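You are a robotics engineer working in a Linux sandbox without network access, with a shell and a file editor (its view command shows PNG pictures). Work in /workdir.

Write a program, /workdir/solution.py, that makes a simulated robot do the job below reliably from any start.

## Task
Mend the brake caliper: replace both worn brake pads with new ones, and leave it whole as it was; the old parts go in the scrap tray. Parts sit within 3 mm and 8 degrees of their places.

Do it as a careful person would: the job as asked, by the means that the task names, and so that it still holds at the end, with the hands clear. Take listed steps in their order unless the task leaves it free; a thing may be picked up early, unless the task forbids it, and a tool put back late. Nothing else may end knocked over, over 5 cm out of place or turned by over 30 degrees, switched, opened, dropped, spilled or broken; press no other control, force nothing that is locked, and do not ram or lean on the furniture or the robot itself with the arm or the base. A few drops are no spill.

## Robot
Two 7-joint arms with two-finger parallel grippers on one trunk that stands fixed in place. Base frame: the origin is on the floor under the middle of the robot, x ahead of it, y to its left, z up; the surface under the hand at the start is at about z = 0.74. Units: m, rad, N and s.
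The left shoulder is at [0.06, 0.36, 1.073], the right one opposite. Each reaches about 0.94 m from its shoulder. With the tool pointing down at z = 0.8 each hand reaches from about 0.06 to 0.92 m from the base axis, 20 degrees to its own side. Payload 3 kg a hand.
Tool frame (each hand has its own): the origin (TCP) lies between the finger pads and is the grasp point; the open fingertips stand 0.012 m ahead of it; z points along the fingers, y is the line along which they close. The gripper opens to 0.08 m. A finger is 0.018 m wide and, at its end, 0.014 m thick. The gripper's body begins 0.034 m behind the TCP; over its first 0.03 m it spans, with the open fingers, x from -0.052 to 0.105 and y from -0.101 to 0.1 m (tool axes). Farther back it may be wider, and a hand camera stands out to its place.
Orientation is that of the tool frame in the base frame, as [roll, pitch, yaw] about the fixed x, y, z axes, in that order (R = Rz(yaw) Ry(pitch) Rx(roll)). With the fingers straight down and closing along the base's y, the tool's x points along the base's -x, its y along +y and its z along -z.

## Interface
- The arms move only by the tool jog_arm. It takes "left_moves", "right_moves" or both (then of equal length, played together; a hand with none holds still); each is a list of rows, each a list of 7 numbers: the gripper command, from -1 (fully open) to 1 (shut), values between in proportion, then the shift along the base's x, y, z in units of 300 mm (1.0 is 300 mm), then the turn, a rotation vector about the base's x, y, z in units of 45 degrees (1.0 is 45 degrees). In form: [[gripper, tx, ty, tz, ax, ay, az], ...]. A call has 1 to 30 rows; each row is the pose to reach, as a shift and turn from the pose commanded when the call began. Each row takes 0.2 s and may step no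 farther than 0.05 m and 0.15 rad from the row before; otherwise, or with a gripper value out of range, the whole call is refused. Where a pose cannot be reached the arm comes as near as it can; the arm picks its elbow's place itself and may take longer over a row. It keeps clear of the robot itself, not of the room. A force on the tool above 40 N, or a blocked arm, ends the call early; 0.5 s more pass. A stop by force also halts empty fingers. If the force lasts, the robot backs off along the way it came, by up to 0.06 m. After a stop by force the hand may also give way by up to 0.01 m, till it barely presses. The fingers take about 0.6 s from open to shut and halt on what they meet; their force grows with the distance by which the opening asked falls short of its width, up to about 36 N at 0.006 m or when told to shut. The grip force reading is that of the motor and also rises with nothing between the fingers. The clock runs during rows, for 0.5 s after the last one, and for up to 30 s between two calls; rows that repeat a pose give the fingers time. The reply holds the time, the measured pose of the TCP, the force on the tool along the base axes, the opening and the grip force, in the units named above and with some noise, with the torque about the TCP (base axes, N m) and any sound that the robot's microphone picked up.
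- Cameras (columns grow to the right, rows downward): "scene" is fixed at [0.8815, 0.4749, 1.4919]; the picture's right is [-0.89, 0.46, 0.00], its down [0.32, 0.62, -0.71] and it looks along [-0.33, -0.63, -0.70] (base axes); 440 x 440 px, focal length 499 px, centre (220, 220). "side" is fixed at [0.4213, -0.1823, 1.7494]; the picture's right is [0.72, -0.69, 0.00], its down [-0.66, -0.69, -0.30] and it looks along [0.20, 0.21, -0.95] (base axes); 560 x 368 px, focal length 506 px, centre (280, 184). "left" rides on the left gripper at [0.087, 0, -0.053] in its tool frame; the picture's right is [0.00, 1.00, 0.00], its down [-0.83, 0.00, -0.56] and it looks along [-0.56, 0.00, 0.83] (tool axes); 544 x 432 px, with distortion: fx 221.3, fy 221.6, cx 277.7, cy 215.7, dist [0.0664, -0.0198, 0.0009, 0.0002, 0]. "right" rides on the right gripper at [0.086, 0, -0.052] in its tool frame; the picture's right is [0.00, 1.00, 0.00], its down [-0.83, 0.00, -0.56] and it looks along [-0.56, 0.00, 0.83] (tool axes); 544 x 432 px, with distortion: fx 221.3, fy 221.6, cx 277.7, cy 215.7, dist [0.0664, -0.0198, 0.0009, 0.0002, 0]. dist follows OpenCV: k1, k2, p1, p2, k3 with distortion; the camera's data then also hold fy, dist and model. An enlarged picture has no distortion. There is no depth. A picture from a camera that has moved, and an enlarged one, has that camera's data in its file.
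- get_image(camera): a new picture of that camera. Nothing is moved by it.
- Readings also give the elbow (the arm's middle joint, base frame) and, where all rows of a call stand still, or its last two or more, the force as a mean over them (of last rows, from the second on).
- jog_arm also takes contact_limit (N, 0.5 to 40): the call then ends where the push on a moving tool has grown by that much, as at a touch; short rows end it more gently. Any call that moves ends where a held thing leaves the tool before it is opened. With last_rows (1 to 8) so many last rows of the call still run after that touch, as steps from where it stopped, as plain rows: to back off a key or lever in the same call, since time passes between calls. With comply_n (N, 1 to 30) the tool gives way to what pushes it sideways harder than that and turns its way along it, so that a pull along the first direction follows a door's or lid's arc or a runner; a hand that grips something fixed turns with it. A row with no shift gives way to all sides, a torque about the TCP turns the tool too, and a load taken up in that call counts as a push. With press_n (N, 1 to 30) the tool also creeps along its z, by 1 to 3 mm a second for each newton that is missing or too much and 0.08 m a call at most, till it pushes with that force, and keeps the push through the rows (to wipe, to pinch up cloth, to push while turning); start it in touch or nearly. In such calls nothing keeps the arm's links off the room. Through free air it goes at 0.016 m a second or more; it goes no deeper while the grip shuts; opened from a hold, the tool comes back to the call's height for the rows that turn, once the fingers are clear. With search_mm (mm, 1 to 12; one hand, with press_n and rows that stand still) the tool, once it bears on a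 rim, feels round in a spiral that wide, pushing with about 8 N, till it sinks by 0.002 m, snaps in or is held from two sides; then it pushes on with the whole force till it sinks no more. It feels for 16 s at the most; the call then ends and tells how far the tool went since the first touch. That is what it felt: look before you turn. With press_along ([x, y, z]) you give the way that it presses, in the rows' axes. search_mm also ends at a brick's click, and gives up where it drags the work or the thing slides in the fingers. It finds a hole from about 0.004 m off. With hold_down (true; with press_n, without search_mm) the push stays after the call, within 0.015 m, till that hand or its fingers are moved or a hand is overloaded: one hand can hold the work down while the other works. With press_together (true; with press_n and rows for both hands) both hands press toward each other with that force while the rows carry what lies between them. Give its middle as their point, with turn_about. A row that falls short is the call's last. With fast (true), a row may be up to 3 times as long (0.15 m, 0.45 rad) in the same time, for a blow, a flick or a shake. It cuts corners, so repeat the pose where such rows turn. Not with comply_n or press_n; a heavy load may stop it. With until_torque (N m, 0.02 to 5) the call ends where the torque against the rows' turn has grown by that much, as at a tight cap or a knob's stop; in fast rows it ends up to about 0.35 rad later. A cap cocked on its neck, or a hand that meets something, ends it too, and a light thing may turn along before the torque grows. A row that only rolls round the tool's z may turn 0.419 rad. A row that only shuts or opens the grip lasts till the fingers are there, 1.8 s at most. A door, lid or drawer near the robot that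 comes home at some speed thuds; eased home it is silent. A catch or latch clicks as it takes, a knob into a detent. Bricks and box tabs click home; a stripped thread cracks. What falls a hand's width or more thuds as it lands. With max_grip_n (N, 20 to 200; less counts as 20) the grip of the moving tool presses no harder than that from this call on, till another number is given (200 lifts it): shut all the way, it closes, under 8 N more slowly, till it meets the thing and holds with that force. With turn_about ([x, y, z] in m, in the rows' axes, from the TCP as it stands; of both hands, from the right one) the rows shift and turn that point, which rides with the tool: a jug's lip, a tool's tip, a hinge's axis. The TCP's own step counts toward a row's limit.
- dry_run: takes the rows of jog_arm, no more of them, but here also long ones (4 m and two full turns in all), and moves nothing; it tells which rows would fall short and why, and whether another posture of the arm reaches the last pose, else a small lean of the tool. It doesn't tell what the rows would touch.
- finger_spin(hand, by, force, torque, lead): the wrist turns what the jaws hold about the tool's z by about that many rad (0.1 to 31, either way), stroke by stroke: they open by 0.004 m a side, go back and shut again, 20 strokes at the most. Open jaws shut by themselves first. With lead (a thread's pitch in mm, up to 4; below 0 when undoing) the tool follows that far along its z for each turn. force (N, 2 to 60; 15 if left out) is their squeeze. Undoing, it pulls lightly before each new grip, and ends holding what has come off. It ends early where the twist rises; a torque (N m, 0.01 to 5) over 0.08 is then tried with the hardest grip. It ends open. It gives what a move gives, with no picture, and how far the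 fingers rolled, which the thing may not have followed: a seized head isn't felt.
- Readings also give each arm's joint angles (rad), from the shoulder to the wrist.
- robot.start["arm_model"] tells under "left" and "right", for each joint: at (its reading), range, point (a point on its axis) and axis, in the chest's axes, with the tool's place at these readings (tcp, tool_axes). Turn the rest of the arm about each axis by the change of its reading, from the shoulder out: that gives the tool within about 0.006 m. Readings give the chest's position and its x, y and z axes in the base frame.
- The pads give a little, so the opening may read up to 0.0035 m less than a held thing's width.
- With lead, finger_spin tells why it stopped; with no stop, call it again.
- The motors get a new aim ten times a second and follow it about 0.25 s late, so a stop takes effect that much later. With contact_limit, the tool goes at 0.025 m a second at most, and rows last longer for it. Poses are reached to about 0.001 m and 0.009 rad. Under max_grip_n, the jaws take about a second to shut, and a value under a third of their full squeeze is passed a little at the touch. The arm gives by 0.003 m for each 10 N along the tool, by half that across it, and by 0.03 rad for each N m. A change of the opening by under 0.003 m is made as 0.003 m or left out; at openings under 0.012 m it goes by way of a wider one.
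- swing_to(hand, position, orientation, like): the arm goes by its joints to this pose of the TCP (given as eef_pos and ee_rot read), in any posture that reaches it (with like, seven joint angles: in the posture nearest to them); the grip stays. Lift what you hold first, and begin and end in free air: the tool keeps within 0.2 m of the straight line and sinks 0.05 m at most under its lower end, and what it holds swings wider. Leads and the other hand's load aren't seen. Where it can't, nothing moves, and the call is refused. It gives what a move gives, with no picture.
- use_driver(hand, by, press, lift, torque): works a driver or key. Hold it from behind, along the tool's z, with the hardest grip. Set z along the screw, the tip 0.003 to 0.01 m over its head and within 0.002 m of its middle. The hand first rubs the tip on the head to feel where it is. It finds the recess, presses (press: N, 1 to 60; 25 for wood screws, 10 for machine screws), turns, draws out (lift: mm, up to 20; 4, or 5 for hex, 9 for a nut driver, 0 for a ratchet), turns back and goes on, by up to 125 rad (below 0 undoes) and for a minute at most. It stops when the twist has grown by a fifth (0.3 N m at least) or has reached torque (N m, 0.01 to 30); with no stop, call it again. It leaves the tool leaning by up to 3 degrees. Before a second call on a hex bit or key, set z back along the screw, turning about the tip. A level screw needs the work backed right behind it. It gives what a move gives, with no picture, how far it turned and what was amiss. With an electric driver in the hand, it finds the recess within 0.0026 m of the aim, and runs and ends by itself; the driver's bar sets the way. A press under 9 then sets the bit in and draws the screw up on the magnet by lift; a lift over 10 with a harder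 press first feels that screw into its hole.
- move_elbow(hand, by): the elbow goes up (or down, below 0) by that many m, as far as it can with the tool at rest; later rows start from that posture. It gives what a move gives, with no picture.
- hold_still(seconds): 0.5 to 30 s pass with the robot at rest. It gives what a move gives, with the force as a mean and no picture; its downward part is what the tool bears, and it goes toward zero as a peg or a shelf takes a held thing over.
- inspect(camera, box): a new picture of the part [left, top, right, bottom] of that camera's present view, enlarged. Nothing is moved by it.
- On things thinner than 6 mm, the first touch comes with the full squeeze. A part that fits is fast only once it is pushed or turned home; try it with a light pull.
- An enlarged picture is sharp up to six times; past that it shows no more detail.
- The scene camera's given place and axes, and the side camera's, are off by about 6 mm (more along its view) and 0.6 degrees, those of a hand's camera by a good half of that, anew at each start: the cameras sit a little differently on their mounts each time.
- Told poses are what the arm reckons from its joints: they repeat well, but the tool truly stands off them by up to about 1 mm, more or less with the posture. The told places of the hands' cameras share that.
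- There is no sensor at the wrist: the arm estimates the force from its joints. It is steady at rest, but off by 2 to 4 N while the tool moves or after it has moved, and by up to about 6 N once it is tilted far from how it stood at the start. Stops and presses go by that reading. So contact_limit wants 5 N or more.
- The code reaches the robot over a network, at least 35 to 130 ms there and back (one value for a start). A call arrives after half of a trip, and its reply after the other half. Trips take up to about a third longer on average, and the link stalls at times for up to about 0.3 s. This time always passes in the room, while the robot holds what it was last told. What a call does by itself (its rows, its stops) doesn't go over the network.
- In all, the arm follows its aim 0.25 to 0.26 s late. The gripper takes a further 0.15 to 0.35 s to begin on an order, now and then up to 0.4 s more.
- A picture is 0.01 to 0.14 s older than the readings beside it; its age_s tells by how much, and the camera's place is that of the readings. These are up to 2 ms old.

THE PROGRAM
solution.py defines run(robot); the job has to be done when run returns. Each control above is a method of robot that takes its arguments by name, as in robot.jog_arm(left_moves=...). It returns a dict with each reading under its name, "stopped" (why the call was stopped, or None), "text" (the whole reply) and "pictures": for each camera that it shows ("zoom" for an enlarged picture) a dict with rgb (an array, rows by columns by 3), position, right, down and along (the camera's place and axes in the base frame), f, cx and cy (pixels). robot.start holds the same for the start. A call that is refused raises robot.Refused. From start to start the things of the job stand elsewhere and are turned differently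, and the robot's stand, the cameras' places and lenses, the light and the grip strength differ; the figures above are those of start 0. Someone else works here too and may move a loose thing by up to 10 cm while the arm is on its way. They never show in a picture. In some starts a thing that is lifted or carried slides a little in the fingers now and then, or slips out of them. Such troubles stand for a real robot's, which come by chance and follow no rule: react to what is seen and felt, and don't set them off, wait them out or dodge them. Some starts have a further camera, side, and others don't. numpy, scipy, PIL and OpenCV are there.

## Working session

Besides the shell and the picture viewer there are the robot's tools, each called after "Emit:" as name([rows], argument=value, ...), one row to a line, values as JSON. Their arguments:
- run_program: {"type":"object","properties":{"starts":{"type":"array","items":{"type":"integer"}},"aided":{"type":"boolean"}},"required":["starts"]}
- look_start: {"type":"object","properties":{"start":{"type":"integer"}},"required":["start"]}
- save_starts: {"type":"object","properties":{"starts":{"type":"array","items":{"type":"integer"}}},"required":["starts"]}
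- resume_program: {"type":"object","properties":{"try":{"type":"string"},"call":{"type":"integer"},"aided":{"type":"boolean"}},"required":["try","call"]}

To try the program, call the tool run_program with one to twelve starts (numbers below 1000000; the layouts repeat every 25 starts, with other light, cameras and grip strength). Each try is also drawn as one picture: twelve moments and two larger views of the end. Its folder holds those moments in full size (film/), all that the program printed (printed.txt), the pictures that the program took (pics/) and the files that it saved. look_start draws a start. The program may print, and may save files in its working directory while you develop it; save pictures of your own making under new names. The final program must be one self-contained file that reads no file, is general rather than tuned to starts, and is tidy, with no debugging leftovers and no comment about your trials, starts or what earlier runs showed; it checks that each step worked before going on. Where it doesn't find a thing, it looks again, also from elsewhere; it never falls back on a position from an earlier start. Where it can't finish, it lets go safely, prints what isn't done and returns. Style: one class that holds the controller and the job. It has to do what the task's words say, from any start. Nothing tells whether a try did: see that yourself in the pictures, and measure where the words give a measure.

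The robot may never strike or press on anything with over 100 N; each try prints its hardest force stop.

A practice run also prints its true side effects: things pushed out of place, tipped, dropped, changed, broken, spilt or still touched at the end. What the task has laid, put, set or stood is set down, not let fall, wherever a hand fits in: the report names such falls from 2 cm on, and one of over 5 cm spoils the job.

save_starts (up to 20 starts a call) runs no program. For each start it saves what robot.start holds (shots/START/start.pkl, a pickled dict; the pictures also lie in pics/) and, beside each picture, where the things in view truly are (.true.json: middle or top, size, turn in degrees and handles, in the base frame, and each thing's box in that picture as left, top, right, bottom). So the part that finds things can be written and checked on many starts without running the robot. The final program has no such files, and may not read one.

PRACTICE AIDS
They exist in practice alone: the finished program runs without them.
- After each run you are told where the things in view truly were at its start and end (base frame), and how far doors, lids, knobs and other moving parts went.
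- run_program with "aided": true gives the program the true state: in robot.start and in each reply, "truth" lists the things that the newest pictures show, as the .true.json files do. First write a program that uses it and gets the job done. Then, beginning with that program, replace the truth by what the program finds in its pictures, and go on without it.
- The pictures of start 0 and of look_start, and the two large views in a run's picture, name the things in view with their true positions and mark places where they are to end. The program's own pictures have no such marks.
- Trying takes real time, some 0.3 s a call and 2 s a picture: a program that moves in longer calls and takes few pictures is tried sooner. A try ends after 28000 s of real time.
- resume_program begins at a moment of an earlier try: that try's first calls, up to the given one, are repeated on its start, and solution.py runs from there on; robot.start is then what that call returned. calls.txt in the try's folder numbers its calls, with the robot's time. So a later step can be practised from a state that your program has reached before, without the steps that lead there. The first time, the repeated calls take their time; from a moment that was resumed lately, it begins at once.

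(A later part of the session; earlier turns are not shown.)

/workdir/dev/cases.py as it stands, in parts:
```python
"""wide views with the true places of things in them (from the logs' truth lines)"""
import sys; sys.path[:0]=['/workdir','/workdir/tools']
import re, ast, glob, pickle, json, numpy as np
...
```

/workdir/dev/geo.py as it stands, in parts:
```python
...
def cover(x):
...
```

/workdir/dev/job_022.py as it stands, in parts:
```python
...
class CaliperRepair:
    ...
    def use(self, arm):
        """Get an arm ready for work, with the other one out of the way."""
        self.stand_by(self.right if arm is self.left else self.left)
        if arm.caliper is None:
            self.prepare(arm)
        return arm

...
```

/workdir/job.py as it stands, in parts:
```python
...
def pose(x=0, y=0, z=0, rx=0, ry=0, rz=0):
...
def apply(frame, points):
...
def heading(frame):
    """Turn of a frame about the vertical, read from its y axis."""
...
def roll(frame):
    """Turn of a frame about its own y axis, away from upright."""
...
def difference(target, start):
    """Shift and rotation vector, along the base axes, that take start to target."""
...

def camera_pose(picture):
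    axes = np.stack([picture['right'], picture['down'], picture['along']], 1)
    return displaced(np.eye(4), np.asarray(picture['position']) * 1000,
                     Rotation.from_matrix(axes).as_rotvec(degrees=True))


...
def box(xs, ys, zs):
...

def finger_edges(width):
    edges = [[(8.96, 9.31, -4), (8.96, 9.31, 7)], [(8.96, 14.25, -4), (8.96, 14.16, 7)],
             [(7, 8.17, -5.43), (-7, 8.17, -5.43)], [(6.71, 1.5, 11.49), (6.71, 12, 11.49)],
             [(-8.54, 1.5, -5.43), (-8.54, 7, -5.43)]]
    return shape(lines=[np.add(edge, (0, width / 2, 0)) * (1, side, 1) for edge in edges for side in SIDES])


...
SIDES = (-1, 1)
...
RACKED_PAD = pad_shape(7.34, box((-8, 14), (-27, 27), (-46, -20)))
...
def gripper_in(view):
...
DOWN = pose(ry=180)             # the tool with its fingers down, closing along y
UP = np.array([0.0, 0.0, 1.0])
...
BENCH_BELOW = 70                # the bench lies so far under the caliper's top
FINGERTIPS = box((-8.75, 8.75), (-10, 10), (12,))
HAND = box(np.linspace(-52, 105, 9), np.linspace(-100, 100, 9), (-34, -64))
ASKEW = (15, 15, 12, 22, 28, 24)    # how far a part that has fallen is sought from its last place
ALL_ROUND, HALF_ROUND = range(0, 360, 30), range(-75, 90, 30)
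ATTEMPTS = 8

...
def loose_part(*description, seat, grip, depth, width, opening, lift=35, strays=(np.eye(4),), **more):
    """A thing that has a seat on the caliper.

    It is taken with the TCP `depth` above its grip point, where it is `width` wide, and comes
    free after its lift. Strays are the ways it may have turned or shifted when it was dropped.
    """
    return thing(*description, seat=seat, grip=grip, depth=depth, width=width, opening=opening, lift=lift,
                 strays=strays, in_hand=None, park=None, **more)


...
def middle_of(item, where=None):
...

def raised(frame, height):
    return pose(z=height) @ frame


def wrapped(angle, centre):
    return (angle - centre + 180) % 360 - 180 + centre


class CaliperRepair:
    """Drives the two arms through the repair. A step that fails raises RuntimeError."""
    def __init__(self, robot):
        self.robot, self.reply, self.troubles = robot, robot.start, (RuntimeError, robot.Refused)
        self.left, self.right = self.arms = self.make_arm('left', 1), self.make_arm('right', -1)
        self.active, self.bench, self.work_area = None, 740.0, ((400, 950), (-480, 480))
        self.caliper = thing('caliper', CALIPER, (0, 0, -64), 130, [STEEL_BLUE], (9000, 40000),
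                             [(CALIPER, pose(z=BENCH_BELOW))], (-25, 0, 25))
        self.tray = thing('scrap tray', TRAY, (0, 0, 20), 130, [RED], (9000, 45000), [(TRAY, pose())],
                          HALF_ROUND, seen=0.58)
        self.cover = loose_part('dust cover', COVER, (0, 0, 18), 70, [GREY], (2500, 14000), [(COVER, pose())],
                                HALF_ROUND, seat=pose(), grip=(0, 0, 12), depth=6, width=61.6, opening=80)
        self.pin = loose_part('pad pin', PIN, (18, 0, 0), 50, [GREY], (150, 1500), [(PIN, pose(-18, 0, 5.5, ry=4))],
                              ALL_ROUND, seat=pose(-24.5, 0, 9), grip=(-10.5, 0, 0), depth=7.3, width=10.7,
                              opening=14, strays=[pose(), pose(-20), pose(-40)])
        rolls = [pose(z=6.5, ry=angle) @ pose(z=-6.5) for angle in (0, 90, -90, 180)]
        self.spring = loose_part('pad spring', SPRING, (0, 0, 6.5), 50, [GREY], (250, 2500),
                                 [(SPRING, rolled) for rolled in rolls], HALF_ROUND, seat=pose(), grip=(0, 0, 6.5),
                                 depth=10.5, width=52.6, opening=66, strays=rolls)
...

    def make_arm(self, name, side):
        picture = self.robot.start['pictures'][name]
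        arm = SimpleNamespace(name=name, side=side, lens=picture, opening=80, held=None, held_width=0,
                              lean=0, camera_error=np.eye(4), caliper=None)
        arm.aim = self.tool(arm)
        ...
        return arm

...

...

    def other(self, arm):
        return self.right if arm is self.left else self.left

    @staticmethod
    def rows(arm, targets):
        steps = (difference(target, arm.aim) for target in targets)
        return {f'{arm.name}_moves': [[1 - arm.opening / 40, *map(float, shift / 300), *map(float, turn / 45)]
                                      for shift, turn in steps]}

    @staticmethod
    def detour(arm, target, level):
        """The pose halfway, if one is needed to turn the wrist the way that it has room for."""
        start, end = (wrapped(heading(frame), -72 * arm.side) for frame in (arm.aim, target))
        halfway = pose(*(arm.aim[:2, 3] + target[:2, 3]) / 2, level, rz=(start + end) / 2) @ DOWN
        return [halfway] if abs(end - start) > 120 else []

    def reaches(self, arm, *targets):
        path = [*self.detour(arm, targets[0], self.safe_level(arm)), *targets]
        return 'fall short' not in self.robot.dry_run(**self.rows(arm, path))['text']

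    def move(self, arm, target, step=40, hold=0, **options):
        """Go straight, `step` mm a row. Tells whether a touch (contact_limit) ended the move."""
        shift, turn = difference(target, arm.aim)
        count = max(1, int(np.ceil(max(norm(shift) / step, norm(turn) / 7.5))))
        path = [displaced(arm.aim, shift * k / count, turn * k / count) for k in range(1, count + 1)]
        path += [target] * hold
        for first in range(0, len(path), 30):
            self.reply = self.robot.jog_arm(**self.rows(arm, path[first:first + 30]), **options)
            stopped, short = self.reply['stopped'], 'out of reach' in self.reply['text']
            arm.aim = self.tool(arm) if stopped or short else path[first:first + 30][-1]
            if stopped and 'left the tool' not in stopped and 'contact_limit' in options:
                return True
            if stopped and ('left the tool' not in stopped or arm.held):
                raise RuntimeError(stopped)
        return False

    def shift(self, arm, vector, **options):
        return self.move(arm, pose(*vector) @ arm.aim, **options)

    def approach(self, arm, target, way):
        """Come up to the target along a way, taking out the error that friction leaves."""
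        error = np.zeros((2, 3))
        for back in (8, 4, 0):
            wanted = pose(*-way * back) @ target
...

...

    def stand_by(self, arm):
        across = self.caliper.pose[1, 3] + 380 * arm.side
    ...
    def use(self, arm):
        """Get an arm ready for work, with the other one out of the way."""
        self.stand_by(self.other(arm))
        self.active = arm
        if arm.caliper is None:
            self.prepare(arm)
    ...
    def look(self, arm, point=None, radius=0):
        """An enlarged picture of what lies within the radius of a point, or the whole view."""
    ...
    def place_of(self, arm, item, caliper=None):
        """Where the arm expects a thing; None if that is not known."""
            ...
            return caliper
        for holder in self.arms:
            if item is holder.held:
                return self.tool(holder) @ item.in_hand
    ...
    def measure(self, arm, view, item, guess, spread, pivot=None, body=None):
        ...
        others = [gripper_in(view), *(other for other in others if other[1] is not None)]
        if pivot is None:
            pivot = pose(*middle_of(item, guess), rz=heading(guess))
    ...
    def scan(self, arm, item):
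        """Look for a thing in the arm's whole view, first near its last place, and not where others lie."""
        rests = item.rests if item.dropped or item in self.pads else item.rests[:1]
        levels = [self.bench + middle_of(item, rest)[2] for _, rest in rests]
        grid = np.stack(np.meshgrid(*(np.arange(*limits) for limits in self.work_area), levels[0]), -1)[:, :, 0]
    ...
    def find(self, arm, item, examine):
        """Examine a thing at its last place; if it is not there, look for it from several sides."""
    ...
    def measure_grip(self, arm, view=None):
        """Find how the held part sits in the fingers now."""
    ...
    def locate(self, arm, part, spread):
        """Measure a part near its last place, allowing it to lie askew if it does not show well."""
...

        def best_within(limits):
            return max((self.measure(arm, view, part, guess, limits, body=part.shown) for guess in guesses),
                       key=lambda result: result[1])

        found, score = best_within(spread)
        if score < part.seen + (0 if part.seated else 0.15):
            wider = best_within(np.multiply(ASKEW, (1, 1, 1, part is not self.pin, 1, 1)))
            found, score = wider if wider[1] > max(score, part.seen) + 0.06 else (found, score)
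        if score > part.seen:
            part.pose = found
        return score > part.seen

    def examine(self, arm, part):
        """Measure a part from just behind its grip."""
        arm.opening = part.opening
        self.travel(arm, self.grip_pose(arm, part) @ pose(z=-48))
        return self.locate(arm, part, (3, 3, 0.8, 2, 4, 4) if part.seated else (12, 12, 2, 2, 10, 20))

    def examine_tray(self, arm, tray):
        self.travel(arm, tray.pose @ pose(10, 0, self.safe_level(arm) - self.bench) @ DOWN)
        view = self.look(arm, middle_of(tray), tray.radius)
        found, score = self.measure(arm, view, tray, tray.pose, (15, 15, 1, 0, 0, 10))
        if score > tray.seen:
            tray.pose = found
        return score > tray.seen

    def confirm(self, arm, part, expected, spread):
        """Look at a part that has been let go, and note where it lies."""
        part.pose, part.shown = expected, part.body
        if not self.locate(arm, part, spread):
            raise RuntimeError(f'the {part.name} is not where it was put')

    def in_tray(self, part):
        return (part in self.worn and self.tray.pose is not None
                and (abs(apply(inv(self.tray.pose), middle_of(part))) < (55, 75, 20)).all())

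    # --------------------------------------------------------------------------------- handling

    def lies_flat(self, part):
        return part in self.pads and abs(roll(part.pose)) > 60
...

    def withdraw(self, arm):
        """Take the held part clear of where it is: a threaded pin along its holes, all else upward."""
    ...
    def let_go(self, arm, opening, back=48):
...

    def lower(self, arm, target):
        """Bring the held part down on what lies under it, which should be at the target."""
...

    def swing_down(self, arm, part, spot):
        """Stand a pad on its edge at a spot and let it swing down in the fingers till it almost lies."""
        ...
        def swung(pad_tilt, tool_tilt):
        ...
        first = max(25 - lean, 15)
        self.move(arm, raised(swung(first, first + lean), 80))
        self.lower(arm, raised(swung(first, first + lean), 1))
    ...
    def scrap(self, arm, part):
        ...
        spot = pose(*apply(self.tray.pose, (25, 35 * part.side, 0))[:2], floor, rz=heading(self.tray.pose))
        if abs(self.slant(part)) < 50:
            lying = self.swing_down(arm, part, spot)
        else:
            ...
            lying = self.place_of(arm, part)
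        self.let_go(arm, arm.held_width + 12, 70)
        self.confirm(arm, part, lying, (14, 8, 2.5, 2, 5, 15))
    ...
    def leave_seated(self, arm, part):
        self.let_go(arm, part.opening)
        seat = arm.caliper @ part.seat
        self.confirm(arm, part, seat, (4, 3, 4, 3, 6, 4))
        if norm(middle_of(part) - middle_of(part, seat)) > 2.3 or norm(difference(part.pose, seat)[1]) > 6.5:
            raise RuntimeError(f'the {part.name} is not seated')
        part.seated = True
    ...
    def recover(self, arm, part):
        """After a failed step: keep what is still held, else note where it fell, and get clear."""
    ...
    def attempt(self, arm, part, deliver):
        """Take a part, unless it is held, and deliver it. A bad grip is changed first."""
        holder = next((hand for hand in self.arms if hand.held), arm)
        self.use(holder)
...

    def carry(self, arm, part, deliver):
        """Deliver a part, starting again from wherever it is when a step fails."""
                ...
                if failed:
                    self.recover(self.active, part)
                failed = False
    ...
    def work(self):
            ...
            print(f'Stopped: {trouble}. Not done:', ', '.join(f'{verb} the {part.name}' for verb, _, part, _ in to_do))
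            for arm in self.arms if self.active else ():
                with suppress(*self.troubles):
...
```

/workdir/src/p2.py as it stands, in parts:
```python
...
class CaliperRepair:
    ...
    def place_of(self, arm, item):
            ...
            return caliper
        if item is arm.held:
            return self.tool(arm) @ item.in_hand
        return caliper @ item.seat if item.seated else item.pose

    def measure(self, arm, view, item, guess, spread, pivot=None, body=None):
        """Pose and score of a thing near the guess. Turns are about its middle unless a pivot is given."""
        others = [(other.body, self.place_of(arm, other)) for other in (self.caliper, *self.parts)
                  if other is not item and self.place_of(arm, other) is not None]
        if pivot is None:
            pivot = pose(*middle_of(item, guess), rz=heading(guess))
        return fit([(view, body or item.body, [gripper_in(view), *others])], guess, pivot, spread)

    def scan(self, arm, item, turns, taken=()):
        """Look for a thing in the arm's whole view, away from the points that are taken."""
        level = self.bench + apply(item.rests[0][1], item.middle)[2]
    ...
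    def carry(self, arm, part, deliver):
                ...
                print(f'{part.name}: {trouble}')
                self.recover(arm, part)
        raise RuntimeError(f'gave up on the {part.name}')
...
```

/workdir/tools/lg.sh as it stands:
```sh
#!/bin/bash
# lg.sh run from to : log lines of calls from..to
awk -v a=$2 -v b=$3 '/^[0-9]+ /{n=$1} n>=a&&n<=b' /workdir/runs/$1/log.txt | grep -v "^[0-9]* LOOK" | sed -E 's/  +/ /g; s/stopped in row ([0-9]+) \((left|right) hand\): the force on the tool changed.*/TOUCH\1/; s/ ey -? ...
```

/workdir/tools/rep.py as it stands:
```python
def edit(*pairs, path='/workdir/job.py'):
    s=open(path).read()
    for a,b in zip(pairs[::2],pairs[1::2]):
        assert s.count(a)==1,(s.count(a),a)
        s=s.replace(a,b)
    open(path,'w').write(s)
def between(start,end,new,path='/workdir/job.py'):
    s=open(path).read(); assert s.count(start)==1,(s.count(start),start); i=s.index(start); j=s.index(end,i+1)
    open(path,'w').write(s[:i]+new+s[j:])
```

View /workdir/runs/029_start31/film.png

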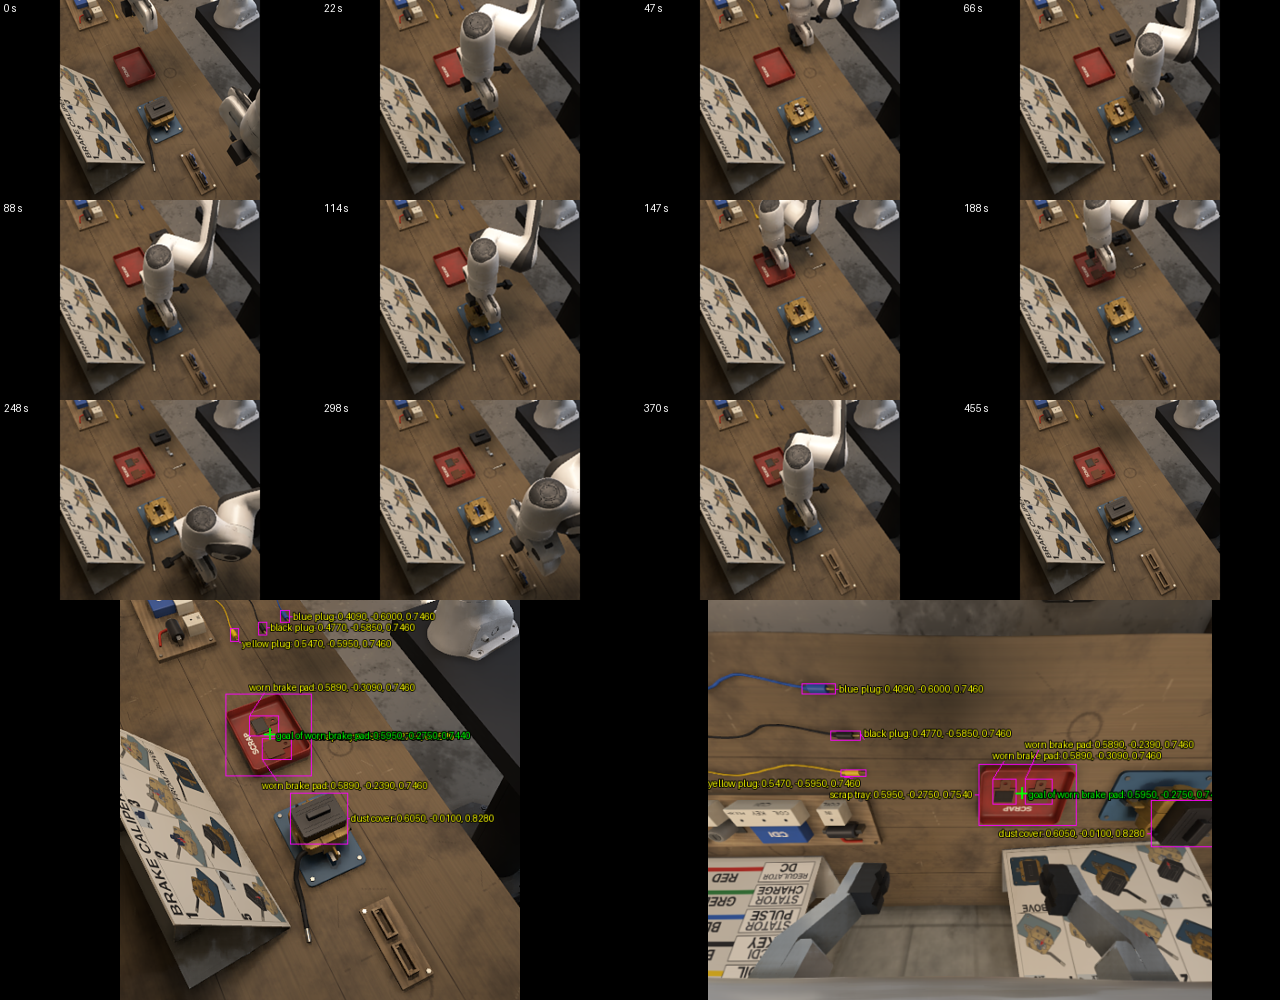

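```bash
cd /workdir; ls runs | tr '\n' ' '; echo; grep -l "left the tool" runs/02[0-4]*/log.txt runs/01*/log.txt; grep -h "left the tool" runs/02[0-4]*/log.txt runs/01*/log.txt | cut -c1-260
```

```text
002_start0 003_start2 004_start0 005_start0 006_start0 007_start0 008_start0 009_start0 010_start0 011_start0 012_start0 013_start0 014_start0 014_start10 014_start5 015_start1 015_start3 016_start10 016_start11 016_start2 016_start25 016_start4 016_start5 016_start6 016_start7 016_start8 016_start9 017_start25 017_start3 018_start5 019_start5 020_start5 021_start0 021_start1 021_start10 021_start11 021_start25 021_start3 021_start7 021_start8 022_start1 022_start2 022_start3 022_start33 022_start35 022_start4 022_start5 022_start6 022_start7 022_start9 023_start0 023_start10 023_start5 023_start6 023_start7 023_start9 024_start1 024_start7 025_start0 025_start10 025_start11 025_start2 025_start3 025_start8 026_start10 026_start29 026_start3 026_start30 026_start31 026_start8 027_start0 027_start1 027_start3 027_start4 027_start5 027_start6 027_start7 027_start9 028_start1 029_start26 029_start31 029_start32 029_start33 
runs/021_start1/log.txt
runs/021_start7/log.txt
runs/022_start6/log.txt
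runs/016_start11/log.txt
runs/016_start8/log.txt
249 recover/shift r t 293.0 [723.2  -8.5 854.5  -0.3   0.3   0.2] F [0.5 0.8 0.2] w 0.0 g 23 ey -0.24 stopped in row 4 (right hand): the held thing left the tool; the commanded pose is now the measured one
RuntimeError: stopped in row 4 (right hand): the held thing left the tool; the commanded pose is now the measured one
318 recover/shift l t 352.0 [623.   88.4 855.7  -0.    0.1   0.1] F [-0.4  0.  -0.1] w 0.0 g 24 ey 0.26 stopped in row 4 (left hand): the held thing left the tool; the commanded pose is now the measured one
RuntimeError: stopped in row 4 (left hand): the held thing left the tool; the commanded pose is now the measured one
26 pick/withdraw/shift r t 26.9 [604.9  -8.3 860.6   0.1  -0.1  -0.1] F [-0.1 -0.2  0.6] w 0.0 g 31 ey -0.26 heard: pop | stopped in row 5 (right hand): the held thing left the tool; the commanded pose is now the measured one
PRINT dust cover: stopped in row 5 (right hand): the held thing left the tool; the commanded pose is now the measured one
   lift l t 41.0 [604.3   89.8  858.9   -0.03   0.     0.09] err [0.  0.6 9.1] F [1.8, 2.7, -0.2] w 0.0306 g 0.0 ['heard: pop', 'stopped in row 6 (left hand): the held thing left the tool; the commanded pose is now the measured one']
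    l t 41.7 [604.    90.2  870.2   -0.09  -0.11   0.09] err [ 0.3 -0.4 -0.2] F [0.9, 2.6, 1.3] w 0.0 g 23.6 ['stopped in row 1 (left hand): the held thing left the tool; the commanded pose is now the measured one']
   lift r t 106.7 [595.3   90.3  857.    -0.09  -0.11  -0.03] err [ 0.3  0.5 43.2] F [-0.7, 0.4, -0.5] w 0.0136 g 0.1 ['stops so far: 1, the hardest at 49 N', 'stopped in row 4 (right hand): the held thing left the tool; the commanded pose is now the measured 
   lift r t 136.8 [613.8   90.9  857.4    0.09   0.29  -0.32] err [ 1.1 -0.3 42.9] F [-0.6, 0.5, -0.8] w 0.0075 g 0.0 ['stops so far: 1, the hardest at 49 N', 'stopped in row 4 (right hand): the held thing left the tool; the commanded pose is now the measured 
   lift r t 138.5 [764.6   39.6  852.    -0.03  -8.37   0.32] err [ 0.1 -0.1 39.5] F [1.7, -1.1, -1.1] w 0.0081 g 0.1 ['stopped in row 4 (right hand): the held thing left the tool; the commanded pose is now the measured one']
```

```bash
cd /workdir; cat runs/027_start*/printed.txt | cut -c1-190
```

```text
ok 0 cover [20-51] at [-185 -370  -40] -> [-185 -370  -46] y0 t0
ok 1 pin [51-97] at [-70   0  32] -> [-91   5 -62] y2 t93
ok 2 spring [97-147] at [-184 -280  -51] -> [-183 -270  -64] y-1 t0
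ok 3 worn [147-201] at [-11   0  38] -> [ -9  -1 -10] y0 t0
FAIL 4 worn [201-257] at [  7 -48  57] -> [   6 -113  -42] y180 t0 | there is no room for hand
ok 5 new [257-336] at [ 9  0 36] -> [ 7  0 -9] y180 t2
FAIL 6 new [336-411] at [-17 123  58] -> [-20  70 -39] y-12 t40 |  is nowhere to be seen; there is no room for hand
ok 7 spring [411-458] at [-185 -281  -24] -> [-185 -281  -64] y0 t0
ok 8 pin [458-507] at [-180 -178   36] -> [-139 -114  -65] y-31 t86
ok 9 cover [507-551] at [ 0 -1 49] -> [ 0 -1 19] y0 t0
ok 0 cover [20-66] at [-184 -368   50] -> [-184 -371  -52] y0 t0
ok 2 spring [90-137] at [-185 -280  -21] -> [-185 -281  -64] y0 t0
ok 3 worn [137-185] at [  -2 -299  -44] -> [ -10 -301  -64] y0 t90
FAIL 4 worn [185-240]  | there is no room for hand
FAIL 5 new [240-352] at [-24 185  57] -> [ 34 181 -66] y-9 t90 |  is nowhere to be seen; stopped in row 14 (left ha; stopped in row 1 (left han
ok 6 new [352-439] at [-28 269   2] -> [ 20 270 -63] y-4 t106 | stopped in row 1 (left han; stopped in row 14 (left ha
ok 7 spring [439-495] at [-3  1 17] -> [ 1 -1  6] y-1 t0
FAILstopped in row 2 (left hand):  8 pin [495-529] at [-72   1   9] -> [-71 -39 -65] y-87 t86 | there is no room for hand
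FAIL 9 cover [529-585] at [-109 -218   51] -> [ -40 -112  -52] y41 t180 | stopped in row 4 (left han; there is no room for hand
ok 0 cover [21-52] at [-185 -370  -42] -> [-185 -370  -46] y0 t0
FAIL 1 pin [52-91] at [-47  -1   9] -> [-67   2 -39] y4 t180 | there is no room for hand
ok 2 spring [91-148] at [ -71 -107   39] -> [-103 -155  -64] y0 t0
ok 3 worn [148-192] at [ -31 -300  -68] -> [ -15 -299  -64] y-1 t90
ok 4 worn [192-232] at [ -22 -230  -60] -> [ -12 -229  -64] y179 t90
FAIL 5 new [232-437] at [10  0 50] -> [-13   0  14] y180 t52 |  does not go in
FAIL 6 new [437-519] at [-174   47  108] -> [-125   11  -65] y146 t90 | hand falls short of its ai;  does not show in other ha
FAIL 7 spring [519-600] at [-2  0 33] -> [ 8  0 10] y0 t52 | something lies under ;  catches on a pad
FAIL 9 cover [600-637] at [ -61 -120   50] -> [ -75 -127  -52] y170 t180 | there is no room for hand
ok 0 cover [20-65] at [-185 -370   22] -> [-186 -370  -52] y0 t0
ok 1 pin [65-113] at [-186 -190  -40] -> [-185 -189  -65] y0 t86
ok 2 spring [113-190]  | stopped in row 1 (right ha
FAIL 3 worn [190-368] at [-14 -30  93] -> [ -21 -115  -48] y265 t90 |  is nowhere to be seen
ok 4 worn [368-411] at [ -20 -232  -58] -> [ -12 -232  -64] y180 t90
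FAIL 5 new [411-495] at [-15 149  58] -> [  5 159 -58] y86 t72 | hand falls short of its ai
ok 6 new [495-545] at [-9  0 42] -> [ -7   1 -10] y0 t2
FAIL 7 spring [545-631] at [-184 -280   24] -> [-184 -279  -64] y0 t0 |  lies rolled over; fingers met something abov
ok 8 pin [631-673] at [-186 -190  -32] -> [-186 -189  -65] y1 t86
FAIL 9 cover [673-773] at [ -84 -166   51] -> [ -76 -154  -39] y11 t28 |  is nowhere to be seen; there is no room for hand
FAIL 0 cover [20-52] at [ -6 -11  51] -> [  78 -128  -52] y215 t0 | there is no room for hand
ok 1 pin [52-100] at [-185 -190  -51] -> [-184 -184  -65] y10 t86
ok 2 spring [100-147] at [-185 -280   14] -> [-186 -281  -64] y0 t0
FAIL 4 worn [185-236] at [ -33 -230  -73] -> [  19 -264   70] y180 t90 |  does not show in fingers
FAIL 5 new [236-322] at [-17 157  58] -> [  2 157 -58] y66 t77 | stopped in row 1 (left han; hand falls short of its ai
ok 6 new [322-381] at [-8  0 36] -> [ -7   1 -10] y0 t2 | hand falls short of its ai
ok 7 spring [381-440] at [-4  0 20] -> [3 1 6] y1 t0
ok 8 pin [440-475] at [-30   1   9] -> [-81   0   9] y-3 t91
ok 0 cover [20-70] at [-185 -371  -44] -> [-187 -358  -51] y-14 t0 | stopped in row 5 (right ha
ok 1 pin [70-121] at [-185 -190  -50] -> [-183 -186  -65] y1 t86
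ok 3 worn [144-193] at [ -24 -299  -61] -> [ -12 -299  -63] y0 t90
FAIL 4 worn [193-250]  | there is no room for hand
FAIL 5 new [250-355] at [-12 130  57] -> [  2 149 -64] y81 t86 | stopped in row 14 (left ha; hand falls short of its ai
FAILstopped in row 3 (left hand):  6 new [355-365]  | stopped in row 2 (left han
FAILstopped in row 4 (left hand):  7 spring [365-374]  | stopped in row 2 (left han; stopped in row 3 (left han
FAILstopped in row 4 (left hand):  8 pin [374-383]  | stopped in row 3 (left han; stopped in row 2 (left han
FAILstopped in row 4 (left hand):  9 cover [383-392]  | stopped in row 2 (left han
ok 0 cover [20-48] at [-185  370   14] -> [-185  370  -51] y0 t0
ok 1 pin [48-81] at [-185  190  -59] -> [-184  189  -56] y-1 t86
ok 2 spring [81-133] at [-185  281  -57] -> [-182  270  -64] y0 t0 | stopped in row 1 (left han
ok 3 worn [133-228] at [ -28 -299  -65] -> [ -16 -299  -64] y0 t90 | stopped in row 6 (right ha; stopped in row 5 (right ha
FAIL 4 worn [228-283]  | there is no room for hand
FAIL 5 new [283-339] at [10 -1 45] -> [ 6  0 52] y180 t1 | hand falls short of its ai
ok 6 new [339-426] at [ 18 194   7] -> [ 31 193 -66] y-6 t90 | stopped in row 4 (left han
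FAIL 7 spring [426-502] at [-34  53  39] -> [-23  35   6] y0 t0 | fingers met something abov; there is no room for hand
FAIL 8 pin [502-561] at [-173  168   37] -> [-77 179 -65] y91 t86 | fingers met something abov
FAIL 9 cover [561-637] at [-1 -1 42] -> [ 0  0 20] y-1 t1 |  did not snap on
ok 0 cover [20-51] at [-185 -370  -42] -> [-186 -370  -45] y1 t0
ok 1 pin [51-98] at [-185 -190   -9] -> [-176 -190  -65] y0 t86
ok 2 spring [98-130] at [-186 -280  -60] -> [-185 -280  -52] y0 t0
ok 3 worn [130-171] at [   0 -300  -46] -> [  -4 -300  -64] y-1 t90
ok 4 worn [171-204] at [   6 -249   45] -> [ -43 -241  -64] y180 t90
ok 5 new [204-274] at [-25 203   9] -> [-24 198 -28] y-3 t23
ok 6 new [274-328] at [-9  0 20] -> [ -7   0 -10] y0 t1
ok 7 spring [328-388] at [ 0  1 18] -> [0 0 6] y0 t0
FAIL 8 pin [388-451] at [-86  -9  38] -> [-71   2 -61] y-7 t96 | hand falls short of its ai
ok 9 cover [451-502] at [ 0 -1 50] -> [ 0  1 19] y0 t0 | hand falls short of its ai
```

```bash
cd /workdir; tools/lg.sh 027_start4 556 600 130 | grep -E "fit|PRINT|T pad spring|SLIP" | head -60
```

```text
561 attempt/fit_spring/line_up/travel/shift r t 1253.5 [ 421.8 -340.2 843.6 -0.1 0.7 0.5] F [ 0.3 -0.1 -1.2] w 51.0 g 34 
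562 attempt/fit_spring/line_up/travel/shift r t 1254.9 [ 421.7 -340. 858.4 -0.1 0.8 0.6] F [ 0.6 -0.3 0.5] w 60.8 g 0 
563 attempt/fit_spring/line_up/travel/shift r t 1256.5 [ 421.7 -340. 858.3 -0.1 0.8 0.6] F [ 0.5 -0.4 0.5] w 0.0 g 24 
SLIP pad spring
PRINT pad spring: left the tool (emulated)
 T pad spring (0.422, -0.34, 0.746) -90.0 0
 fit v144 best_within SPRING 0.44 [ 422.4 -340.8 739.2 -0. 0.2 0.3] d [ 0.9 -0.8 -0.1 -0.1 -0.5 -0.1]
 fit v144 best_within SPRING 0.44 [ 416.7 -341.5 746.5 179.5 80.2 -179.3] d [ 1.6 -1.4 -0.5 0. 9.2 0.8]
 fit v144 best_within SPRING 0.17 [ 433.4 -340.9 746. -170.4 -87.7 159. ] d [ 5.6 0.3 -0.1 -0.5 -2.9 -11.9]
 fit v144 best_within SPRING 0.19 [ 423.4 -340.7 752.3 179.9 -0.7 -179.8] d [ 1.8 -0.8 -0.1 -0. 0. -0.2]
 fit v144 best_within SPRING 0.43 [ 422.4 -340.8 739.2 -0.1 0.1 0.2] d [ 0.9 -0.9 -0.1 -0.2 -0.5 -0.2]
 fit v144 best_within SPRING 0.48 [ 418.9 -340.8 743.7 -165.8 79.2 -168.4] d [ 3.8 -1.1 -3.3 -2.7 9.8 -3.2]
 fit v144 best_within SPRING 0.27 [ 435.6 -339.7 740.6 -103.2 -77.5 103.3] d [ 7.7 0.1 -5.6 -12.2 -3.4 0.2]
 fit v144 best_within SPRING 0.39 [ 421.4 -338.9 746.4 -170.5 27.8 179. ] d [ 2.9 -0.1 -5.1 -9.6 -28.4 -1.3]
 T pad spring (0.42, -0.34, 0.762) -90.0 68
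 fit v145 measure_grip SPRING 0.46 [ 424. -339.4 755.1 1.4 27.8 1.1] d [-4. 0.9 4.9 -1.2 -4. 0.2]
 fit v145 measure_grip SPRING 0.46 [ 425. -339.5 755. 1.4 25. 1.9] d [-4. 0.7 5.3 -1.6 -6.9 -0.4]
 T pad spring (0.409, -0.341, 0.746) -90.0 90
 fit v146 best_within SPRING 0.13 [ 411. -329.9 738.9 0.3 0.1 -8.2] d [-10.1 10.6 -0.7 0.3 0.1 -8.4]
 fit v146 best_within SPRING 0.29 [ 403.5 -341.8 745.8 107.3 89.8 107.4] d [-11. -1.3 -0.3 0.2 0. -0.1]
 fit v146 best_within SPRING 0.54 [ 416.2 -341.7 746.1 -89.8 -89.9 89.6] d [-11.3 -1.2 -0. -0.1 0. -0.3]
 fit v146 best_within SPRING 0.38 [ 410.5 -342.1 752. 179.9 0.1 -179.8] d [-10.5 -1.5 -0.6 0.1 -0.1 0. ]
PRINT pad spring: the pad spring lies rolled over
 fit v147 best_within SPRING 0.55 [ 416.6 -341.6 746.3 -114.1 -89.8 114. ] d [ 0.3 0.1 0.2 -0. -0.1 0.1]
 fit v147 best_within SPRING 0.10 [ 405.4 -351.3 739.4 -0.1 1.6 -10.6] d [ -4.2 -9.6 -0.2 0. 1.6 -10.5]
 fit v147 best_within SPRING 0.35 [ 411.1 -341.9 752.1 -179.9 -0.3 179.8] d [ 1.3 -0.2 -0.5 0. 0.3 -0.1]
 fit v147 best_within SPRING 0.27 [ 404.6 -341.9 745.9 -176.9 87.8 -177. ] d [ 1.3 -0.2 -0.4 0. 2.2 0. ]
```

```bash
cd /workdir; python3 tools/sv.py 3 0.62 027_start4:144r,144,145r,146r,146,140r 2>&1 | tail -3
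```

```text
(no output)
```

View /tmp/a.png

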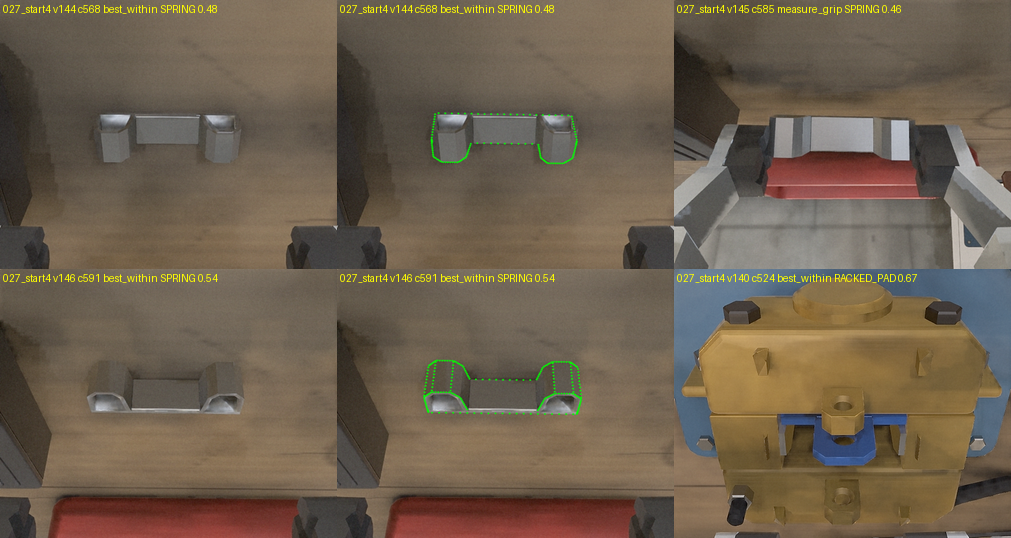

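```bash
cd /workdir; cat > /tmp/p1.py <<'EOF'
import sys; sys.path[:0]=['/workdir/tools']
from rep import edit, between

edit('''def camera_pose(picture):''', '''def raised(frame, height):
    return pose(z=height) @ frame


def at_level(frame, level):
    return raised(frame, level - frame[2, 3])


def camera_pose(picture):''',
'''def raised(frame, height):
    return pose(z=height) @ frame


def wrapped''', '''def wrapped''')

edit('''def finger_edges(width):''', '''def touches(body, placed, points, margin):
    local = apply(inv(placed), points)
    return any((local @ faces[:, :3].T + faces[:, 3]).max(1).min() < margin for faces in body.planes)


def finger_edges(width):''')

edit('''FINGERTIPS = box((-8.75, 8.75), (-10, 10), (12,))
HAND = box(np.linspace(-52, 105, 9), np.linspace(-100, 100, 9), (-34, -64))
''', '''LANE = -125                     # loads cross the bench so far in front of the caliper's middle
FINGERTIPS = box((-8.75, 8.75), (-10, 10), (12,))
HAND = np.concatenate([box(range(-30, 31, 10), range(-100, 101, 10), (-34, -64)),
                       box((-53,), range(-100, 101, 10), (-47, -64)), box((60, 105), range(-40, 41, 10), (-57,))])
''', 'ATTEMPTS = 8', 'ATTEMPTS = 10',
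"strays=strays, in_hand=None, park=None, **more)", "strays=strays, in_hand=None, park=None, misses=0, **more)",
"self.active, self.bench, self.work_area = None, 740.0,", "self.bench, self.work_area = 740.0,",
"""opening=80, held=None, held_width=0,
                              lean=0,""", """opening=80, held=None, held_width=0,
                              grip=None, lean=0,""",
'''    def other(self, arm):
        return self.right if arm is self.left else self.left

''', '')

between('''    @staticmethod
    def rows(arm, targets):''', '''    def move(self, arm''', '''    @staticmethod
    def rows(arm, targets):
        """Rows for the robot, in which a turn goes on past half a circle instead of jumping back."""
        rows, last = [], np.zeros(3)
        for target in targets:
            shift, turn = difference(target, arm.aim)
            last = turn * (1 - 360 / norm(turn)) if norm(turn - last) > 180 else turn
            rows.append([1 - arm.opening / 40, *map(float, shift / 300), *map(float, last / 45)])
        return {f'{arm.name}_moves': rows}

    def detour(self, arm, target):
        """The pose halfway, if one is needed to turn the wrist the way that it has room for."""
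        start, end = (wrapped(heading(frame), -72 * arm.side) for frame in (arm.aim, target))
        halfway = pose(*(arm.aim[:2, 3] + target[:2, 3]) / 2, self.safe_level(arm), rz=(start + end) / 2) @ DOWN
        return [halfway] if abs(end - start) > 120 else []

    def reaches(self, arm, *targets):
        path = [*self.detour(arm, targets[0]), *targets]
        return 'fall short' not in self.robot.dry_run(**self.rows(arm, path))['text']

''')

between('''    @staticmethod
    def hang(arm, tool):''', '''    def stand_by(self, arm):''', '''    @staticmethod
    def hang(arm, tool):
        """How far the hand and what it holds reach below the TCP."""
        load = apply(arm.held.in_hand, arm.held.body.points) if arm.held else FINGERTIPS
        return tool[2, 3] - apply(tool, np.concatenate([FINGERTIPS, HAND, load]))[:, 2].min()

    def safe_level(self, arm, by_caliper=True):
        """Height of the TCP at which the hand and its load clear the caliper, or else the loose things."""
        height = BENCH_BELOW + (48 if self.cover.seated else 32) if by_caliper else 45
        return self.bench + height + max(self.hang(arm, arm.aim), self.hang(arm, DOWN))

    def route(self, arm, target):
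        """Waypoints from above the tool to above the target. A load goes low along the lane, over bare bench."""
        ends = arm.aim, target
        if not arm.held:
            return [at_level(end, max(self.safe_level(arm), target[2, 3])) for end in ends]
        places = [apply(inv(arm.caliper), end[:3, 3]) for end in ends]
        low = self.safe_level(arm, norm(difference(*ends)[1]) > 30)
        levels = [max(end[2, 3], self.safe_level(arm) if x > LANE + 25 and abs(y) < 150 else low)
                  for end, (x, y, _) in zip(ends, places)]
        if abs(places[0][1] - places[1][1]) < 100:
            return [at_level(end, max(levels)) for end in ends]
        legs = []
        for end, (x, _, _), level in zip(ends, places, levels):
            front = pose(*arm.caliper[:3, 0] * min(0, LANE - x)) @ end
            legs.append([at_level(end, level), at_level(front, level), at_level(front, low)])
        return legs[0] + legs[1][::-1]

    def travel(self, arm, target):
        """Rise, cross over and come down, keeping the elbow from swinging out sideways."""
        shift, turn = difference(target, arm.aim)
        waypoints = self.route(arm, target) if norm(shift[:2]) > 20 or norm(turn) > 30 else []
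        for waypoint in (*waypoints, target):
            for goal in (*self.detour(arm, waypoint), waypoint):
                shift, turn = difference(goal, arm.aim)
                if norm(np.r_[shift, turn]) > (0.01 if goal is target else 2):
                    self.move(arm, goal, step=40 if norm(shift[:2]) > 20 else 18)
                    if self.reply[f'{arm.name}_elbow'][1] * arm.side > 0.42:
                        self.reply = self.robot.move_elbow(hand=arm.name, by=0.1)
                        arm.aim = self.tool(arm)

    def with_room(self, arm, part, pivot, offset, floor, opening):
        """Tool pose at an offset from a pivot, with the fingers and their load above the floor; or None.

        It is slanted about the pivot's y axis as little as keeps the hand within reach, and clear
        of the bench and of all things but the part.
        """
        fingers = box((-5, 5), np.multiply(SIDES, opening / 2 + 7), (8, -2, -12))
        for slant in sorted(range(-180, 180, 6), key=abs):
            target = pivot @ pose(ry=slant) @ offset
            target = raised(target, max(0, floor + self.hang(arm, target) - target[2, 3]))
            points = apply(target, np.concatenate([fingers, HAND]))
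            if (target[2, 2] < -0.25 and apply(target, HAND)[:, 2].min() > floor + 2
                    and not any(touches(*other, points, 2.5) for other in self.things_around(arm, part))
                    and self.reaches(arm, target)):
                return target
        return None

''')

edit('''        self.stand_by(self.other(arm))
        self.active = arm
''', '''        self.stand_by(self.right if arm is self.left else self.left)
''')

between('''        for holder in self.arms:
            if item is holder.held:''', '''        if pivot is None:''', '''        if item is arm.held:
            return self.tool(arm) @ item.in_hand
        return caliper @ item.seat if item.seated else item.pose

    def things_around(self, arm, item, caliper=None):
        """Bodies and poses of the caliper and its parts, but for this one."""
        things = [(other.body, self.place_of(arm, other, caliper))
                  for other in (self.caliper, *self.parts) if other is not item]
        return [(body, where) for body, where in things if where is not None]

    def measure(self, arm, view, item, guess, spread, pivot=None, body=None):
        """Pose and score of a thing near the guess. Turns are about its middle unless a pivot is given."""
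        others = [gripper_in(view), *self.things_around(arm, item, guess if item is self.caliper else None)]
''')

edit('''        rests = item.rests if item.dropped or item in self.pads else item.rests[:1]
''', '''        rests = item.rests if item.dropped or item in self.new and item.park is not None else item.rests[:1]
''')

between('''        def best_within(limits):''', '''    def in_tray(self, part):''', '''        def best_within(limits):
            results = [self.measure(arm, view, part, guess, limits, body=part.shown) for guess in guesses]
            return max(results, key=lambda result: result[1] + 0.05 * (result is results[0]))

        found, score = best_within(spread)
        if score < part.seen + (0 if part.seated else 0.15):
            wider = best_within(np.multiply(ASKEW, (1, 1, 1, part is not self.pin, 1, 1)))
            found, score = wider if wider[1] > max(score, part.seen) + 0.06 else (found, score)
        if score > part.seen:
            part.pose = found
        return score > part.seen

    def examine(self, arm, part):
        """Measure a part from just behind its grip."""
        if not self.in_tray(part):
            grip = self.plan_grip(arm, part)
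            arm.opening = grip.opening
            self.travel(arm, grip.tool @ pose(z=-48))
        return self.locate(arm, part, (3, 3, 0.8, 2, 4, 4) if part.seated else (12, 12, 2, 2, 10, 20))

    def examine_tray(self, arm, tray):
        self.travel(arm, tray.pose @ pose(-10, 0, 100) @ DOWN)
        view = self.look(arm, middle_of(tray), tray.radius)
        found, score = self.measure(arm, view, tray, tray.pose, (15, 15, 1, 0, 0, 10))
        if score > tray.seen:
            tray.pose = found
        return score > tray.seen

    def confirm(self, arm, part, expected, spread, body=None):
        """Look at a part that has been let go, and note where it lies."""
        part.pose, part.shown = expected, body or part.body
        if not self.locate(arm, part, spread):
            part.dropped = True
            raise RuntimeError(f'the {part.name} is not where it was put')

''')

between('''    def lies_flat(self, part):''', '''    def withdraw(self, arm):''', '''    @staticmethod
    def slant(part):
        """By how much a held part is turned in the fingers, its far end toward the camera."""
        return roll(DOWN @ part.in_hand @ pose(rz=heading(part.seat)))

    def lean(self, arm, part):
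        """The slant with which a part is meant to be held."""
        return arm.lean if part in self.pads else 0

    def grips(self, arm, part):
        """Ways to take a part, the best first: kind, pivot, the TCP's height over it, width, opening.

        The proper grip faces forward when the part is in its seat. A pad that lies flat is taken by
        its shoulders, with its tab toward the camera. The last resort is a pinch across the part's top.
        """
        if part.seated or part.misses % 3 < 2:
            if part in self.pads and abs(roll(part.pose)) > 60:
                across = part.pose @ pose(z=-6, ry=90, rz=180 * (roll(part.pose) > 0))
                yield 'shoulders', across @ pose(ry=-22 * (part in self.new)), 5, 43.5, 58
            else:
                facing = part.pose @ pose(*part.grip, rz=heading(part.seat)) @ pose(ry=-self.lean(arm, part))
                spare = 8 * (abs(part.pose[2, 3] - self.bench - BENCH_BELOW) > 18)
                yield 'proper', facing, part.depth, part.width, min(part.opening + spare, 80)
        points = apply(part.pose, part.body.points)
        top = points[points[:, 2] > points[:, 2].max() - 10]
        outlines = [(turn, apply(pose(rz=-turn), top)) for turn in range(-90, 91, 15) if not part.seated]
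        for turn, outline in sorted(outlines, key=lambda pair: np.ptp(pair[1][:, 1])):
            low, high = outline.min(0), outline.max(0)
            width = high[1] - low[1]
            if width < 70:
                yield 'pinch', pose(rz=turn) @ pose(*(low + high)[:2] / 2, high[2]), 1, width, min(width + 14, 80)

    def plan_grip(self, arm, part):
        """The best grip for which the hand has room."""
        for kind, pivot, depth, width, opening in self.grips(arm, part):
            tool = self.with_room(arm, part, pivot, pose(z=depth) @ DOWN, self.bench + 0.5, opening)
            if tool is not None:
                return SimpleNamespace(kind=kind, tool=tool, width=width, opening=opening)
        raise RuntimeError(f'there is no room to take the {part.name}')

    def grasp(self, arm, part):
        """Close the fingers on a part that has just been measured."""
        grip = self.plan_grip(arm, part)
        arm.opening, way, pinch = grip.opening, grip.tool[:3, 2], grip.kind == 'pinch'
        part.misses += 1
        self.travel(arm, grip.tool @ pose(z=-40))
        behind = self.approach(arm, grip.tool @ pose(z=-18), way)
        self.move(arm, pose(*18 * way) @ behind, step=4, contact_limit=8)
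        if (grip.tool - self.tool(arm))[:3, 3] @ way > (9 if pinch else 3.8):
            raise RuntimeError(f'the fingers met something above the {part.name}')
        arm.opening = 0
        self.move(arm, arm.aim, max_grip_n=20 if part in self.worn else 200)
        self.move(arm, arm.aim, hold=1)
        if self.width(arm) < 1 if pinch else abs(self.width(arm) - grip.width) > 3:
            raise RuntimeError(f'the fingers missed the {part.name}')
        part.in_hand = inv(self.tool(arm)) @ part.pose
        if pinch and self.shift(arm, 10 * UP, step=2, contact_limit=8):
            raise RuntimeError(f'the {part.name} is caught')
        if part.shown is RACKED_PAD and not part.dropped:
            for new in self.new:
                new.park = part.pose @ inv(part.rests[0][1])
        arm.held, arm.held_width, arm.grip, part.seated, part.misses = part, self.width(arm), grip.kind, False, 0

''')

between('''    def lower(self, arm, target):''', '''    def swing_down(self''', '''    def lower(self, arm, target, start=8):
        """Bring the held part down on what lies under it, which should be at the target."""
        self.move(arm, raised(target, start), step=20)
        for limit in (5, 8):
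            self.move(arm, raised(target, -3), step=2, contact_limit=limit)
            if self.tool(arm)[2, 3] < target[2, 3] + 3:
                return
        raise RuntimeError(f'something lies under the {arm.held.name}')

    def laying(self, arm, part, spot):
        """Tool pose that puts the held part at a spot, turned as the spot is as far as the hand has room."""
        pivot = spot @ pose(*part.grip)
        target = self.with_room(arm, part, pivot, inv(part.in_hand @ pose(*part.grip)), self.bench, arm.held_width)
        if target is None:
            raise RuntimeError(f'there is no room to put the {part.name} down')
        return target

    def set_aside(self, arm, part):
        """Lay a part on its spot of the bench, or stand a new pad in the rack with the hand in front of it."""
        body, rest = part.rests[0]
        spot, start = part.park @ rest, 24 if part in self.new else 8
        if part in self.new and (spot @ inv(part.in_hand))[0, 2] < 0:
            spot = spot @ pose(5.6, rz=180)
        self.travel(arm, raised(self.laying(arm, part, spot), start + 7))
        self.measure_grip(arm)
        self.lower(arm, self.laying(arm, part, spot), start)
        self.let_go(arm, arm.held_width + 16)
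        self.confirm(arm, part, spot, (12, 12, 2, 2, 4, 20), body)
        if part is self.spring and abs(roll(part.pose)) > 45:
            raise RuntimeError('the pad spring lies rolled over')
        part.dropped = False

    def tow(self, arm, part):
        """Take a pinched part to the open bench in front of the caliper, and let it come to rest there."""
        spot = arm.caliper @ pose(LANE - 20, 0, -BENCH_BELOW) @ DOWN
        self.travel(arm, raised(spot, self.hang(arm, DOWN) + 35))
        self.move(arm, raised(spot, 12), step=3, contact_limit=5)
        part.pose, part.near, part.dropped = None, spot[:3, 3], True
        self.let_go(arm, arm.held_width + 40)

''')

edit("self.move(arm, raised(swung(first, first + lean), 80))", "self.move(arm, raised(swung(first, first + lean), 40))")
between('''        if abs(self.slant(part)) < 50:
            lying''', '''        self.let_go(arm, arm.held_width + 12, 70)''', '''        if arm.grip == 'proper':
            lying = self.swing_down(arm, part, spot)
        else:
            target = at_level(spot @ pose(-35) @ DOWN, floor + self.hang(arm, DOWN))
            self.travel(arm, raised(target, 25))
            self.lower(arm, target)
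            lying = self.place_of(arm, part)
        part.dropped = False
''')
edit('''        seat = arm.caliper @ part.seat
        self.confirm(arm, part, seat, (4''', '''        seat, part.dropped = arm.caliper @ part.seat, False
        self.confirm(arm, part, seat, (4''',
'''            raise RuntimeError(f'the {part.name} is not seated')''', '''            raise RuntimeError(f'the {part.name} is not seated')''')

between('''        holder = next((hand for hand''', '''    def carry(self''', '''        self.use(arm)
        if not arm.held:
            self.find(arm, part, self.examine)
            if self.in_tray(part):
                return True
            self.grasp(arm, part)
            self.withdraw(arm)
        askew = arm.grip != 'proper' or abs(self.slant(part) - self.lean(arm, part)) > 18
        if arm.grip == 'pinch':
            self.tow(arm, part)
        elif askew and deliver not in (self.set_aside, self.scrap):
            self.set_aside(arm, part)
        else:
            deliver(arm, part)
            return True
        return False

''')
edit("self.recover(self.active, part)", "self.recover(arm, part)",
     "for arm in self.arms if self.active else ():", "for arm in self.arms if self.caliper.pose is not None else ():")
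EOF
python3 /tmp/p1.py && python3 -c "import job" && awk 'length>120' job.py; wc -l job.py; grep -n "active\|self.other\|grip_pose\|lies_flat" job.py
```

```text
1146 job.py
```

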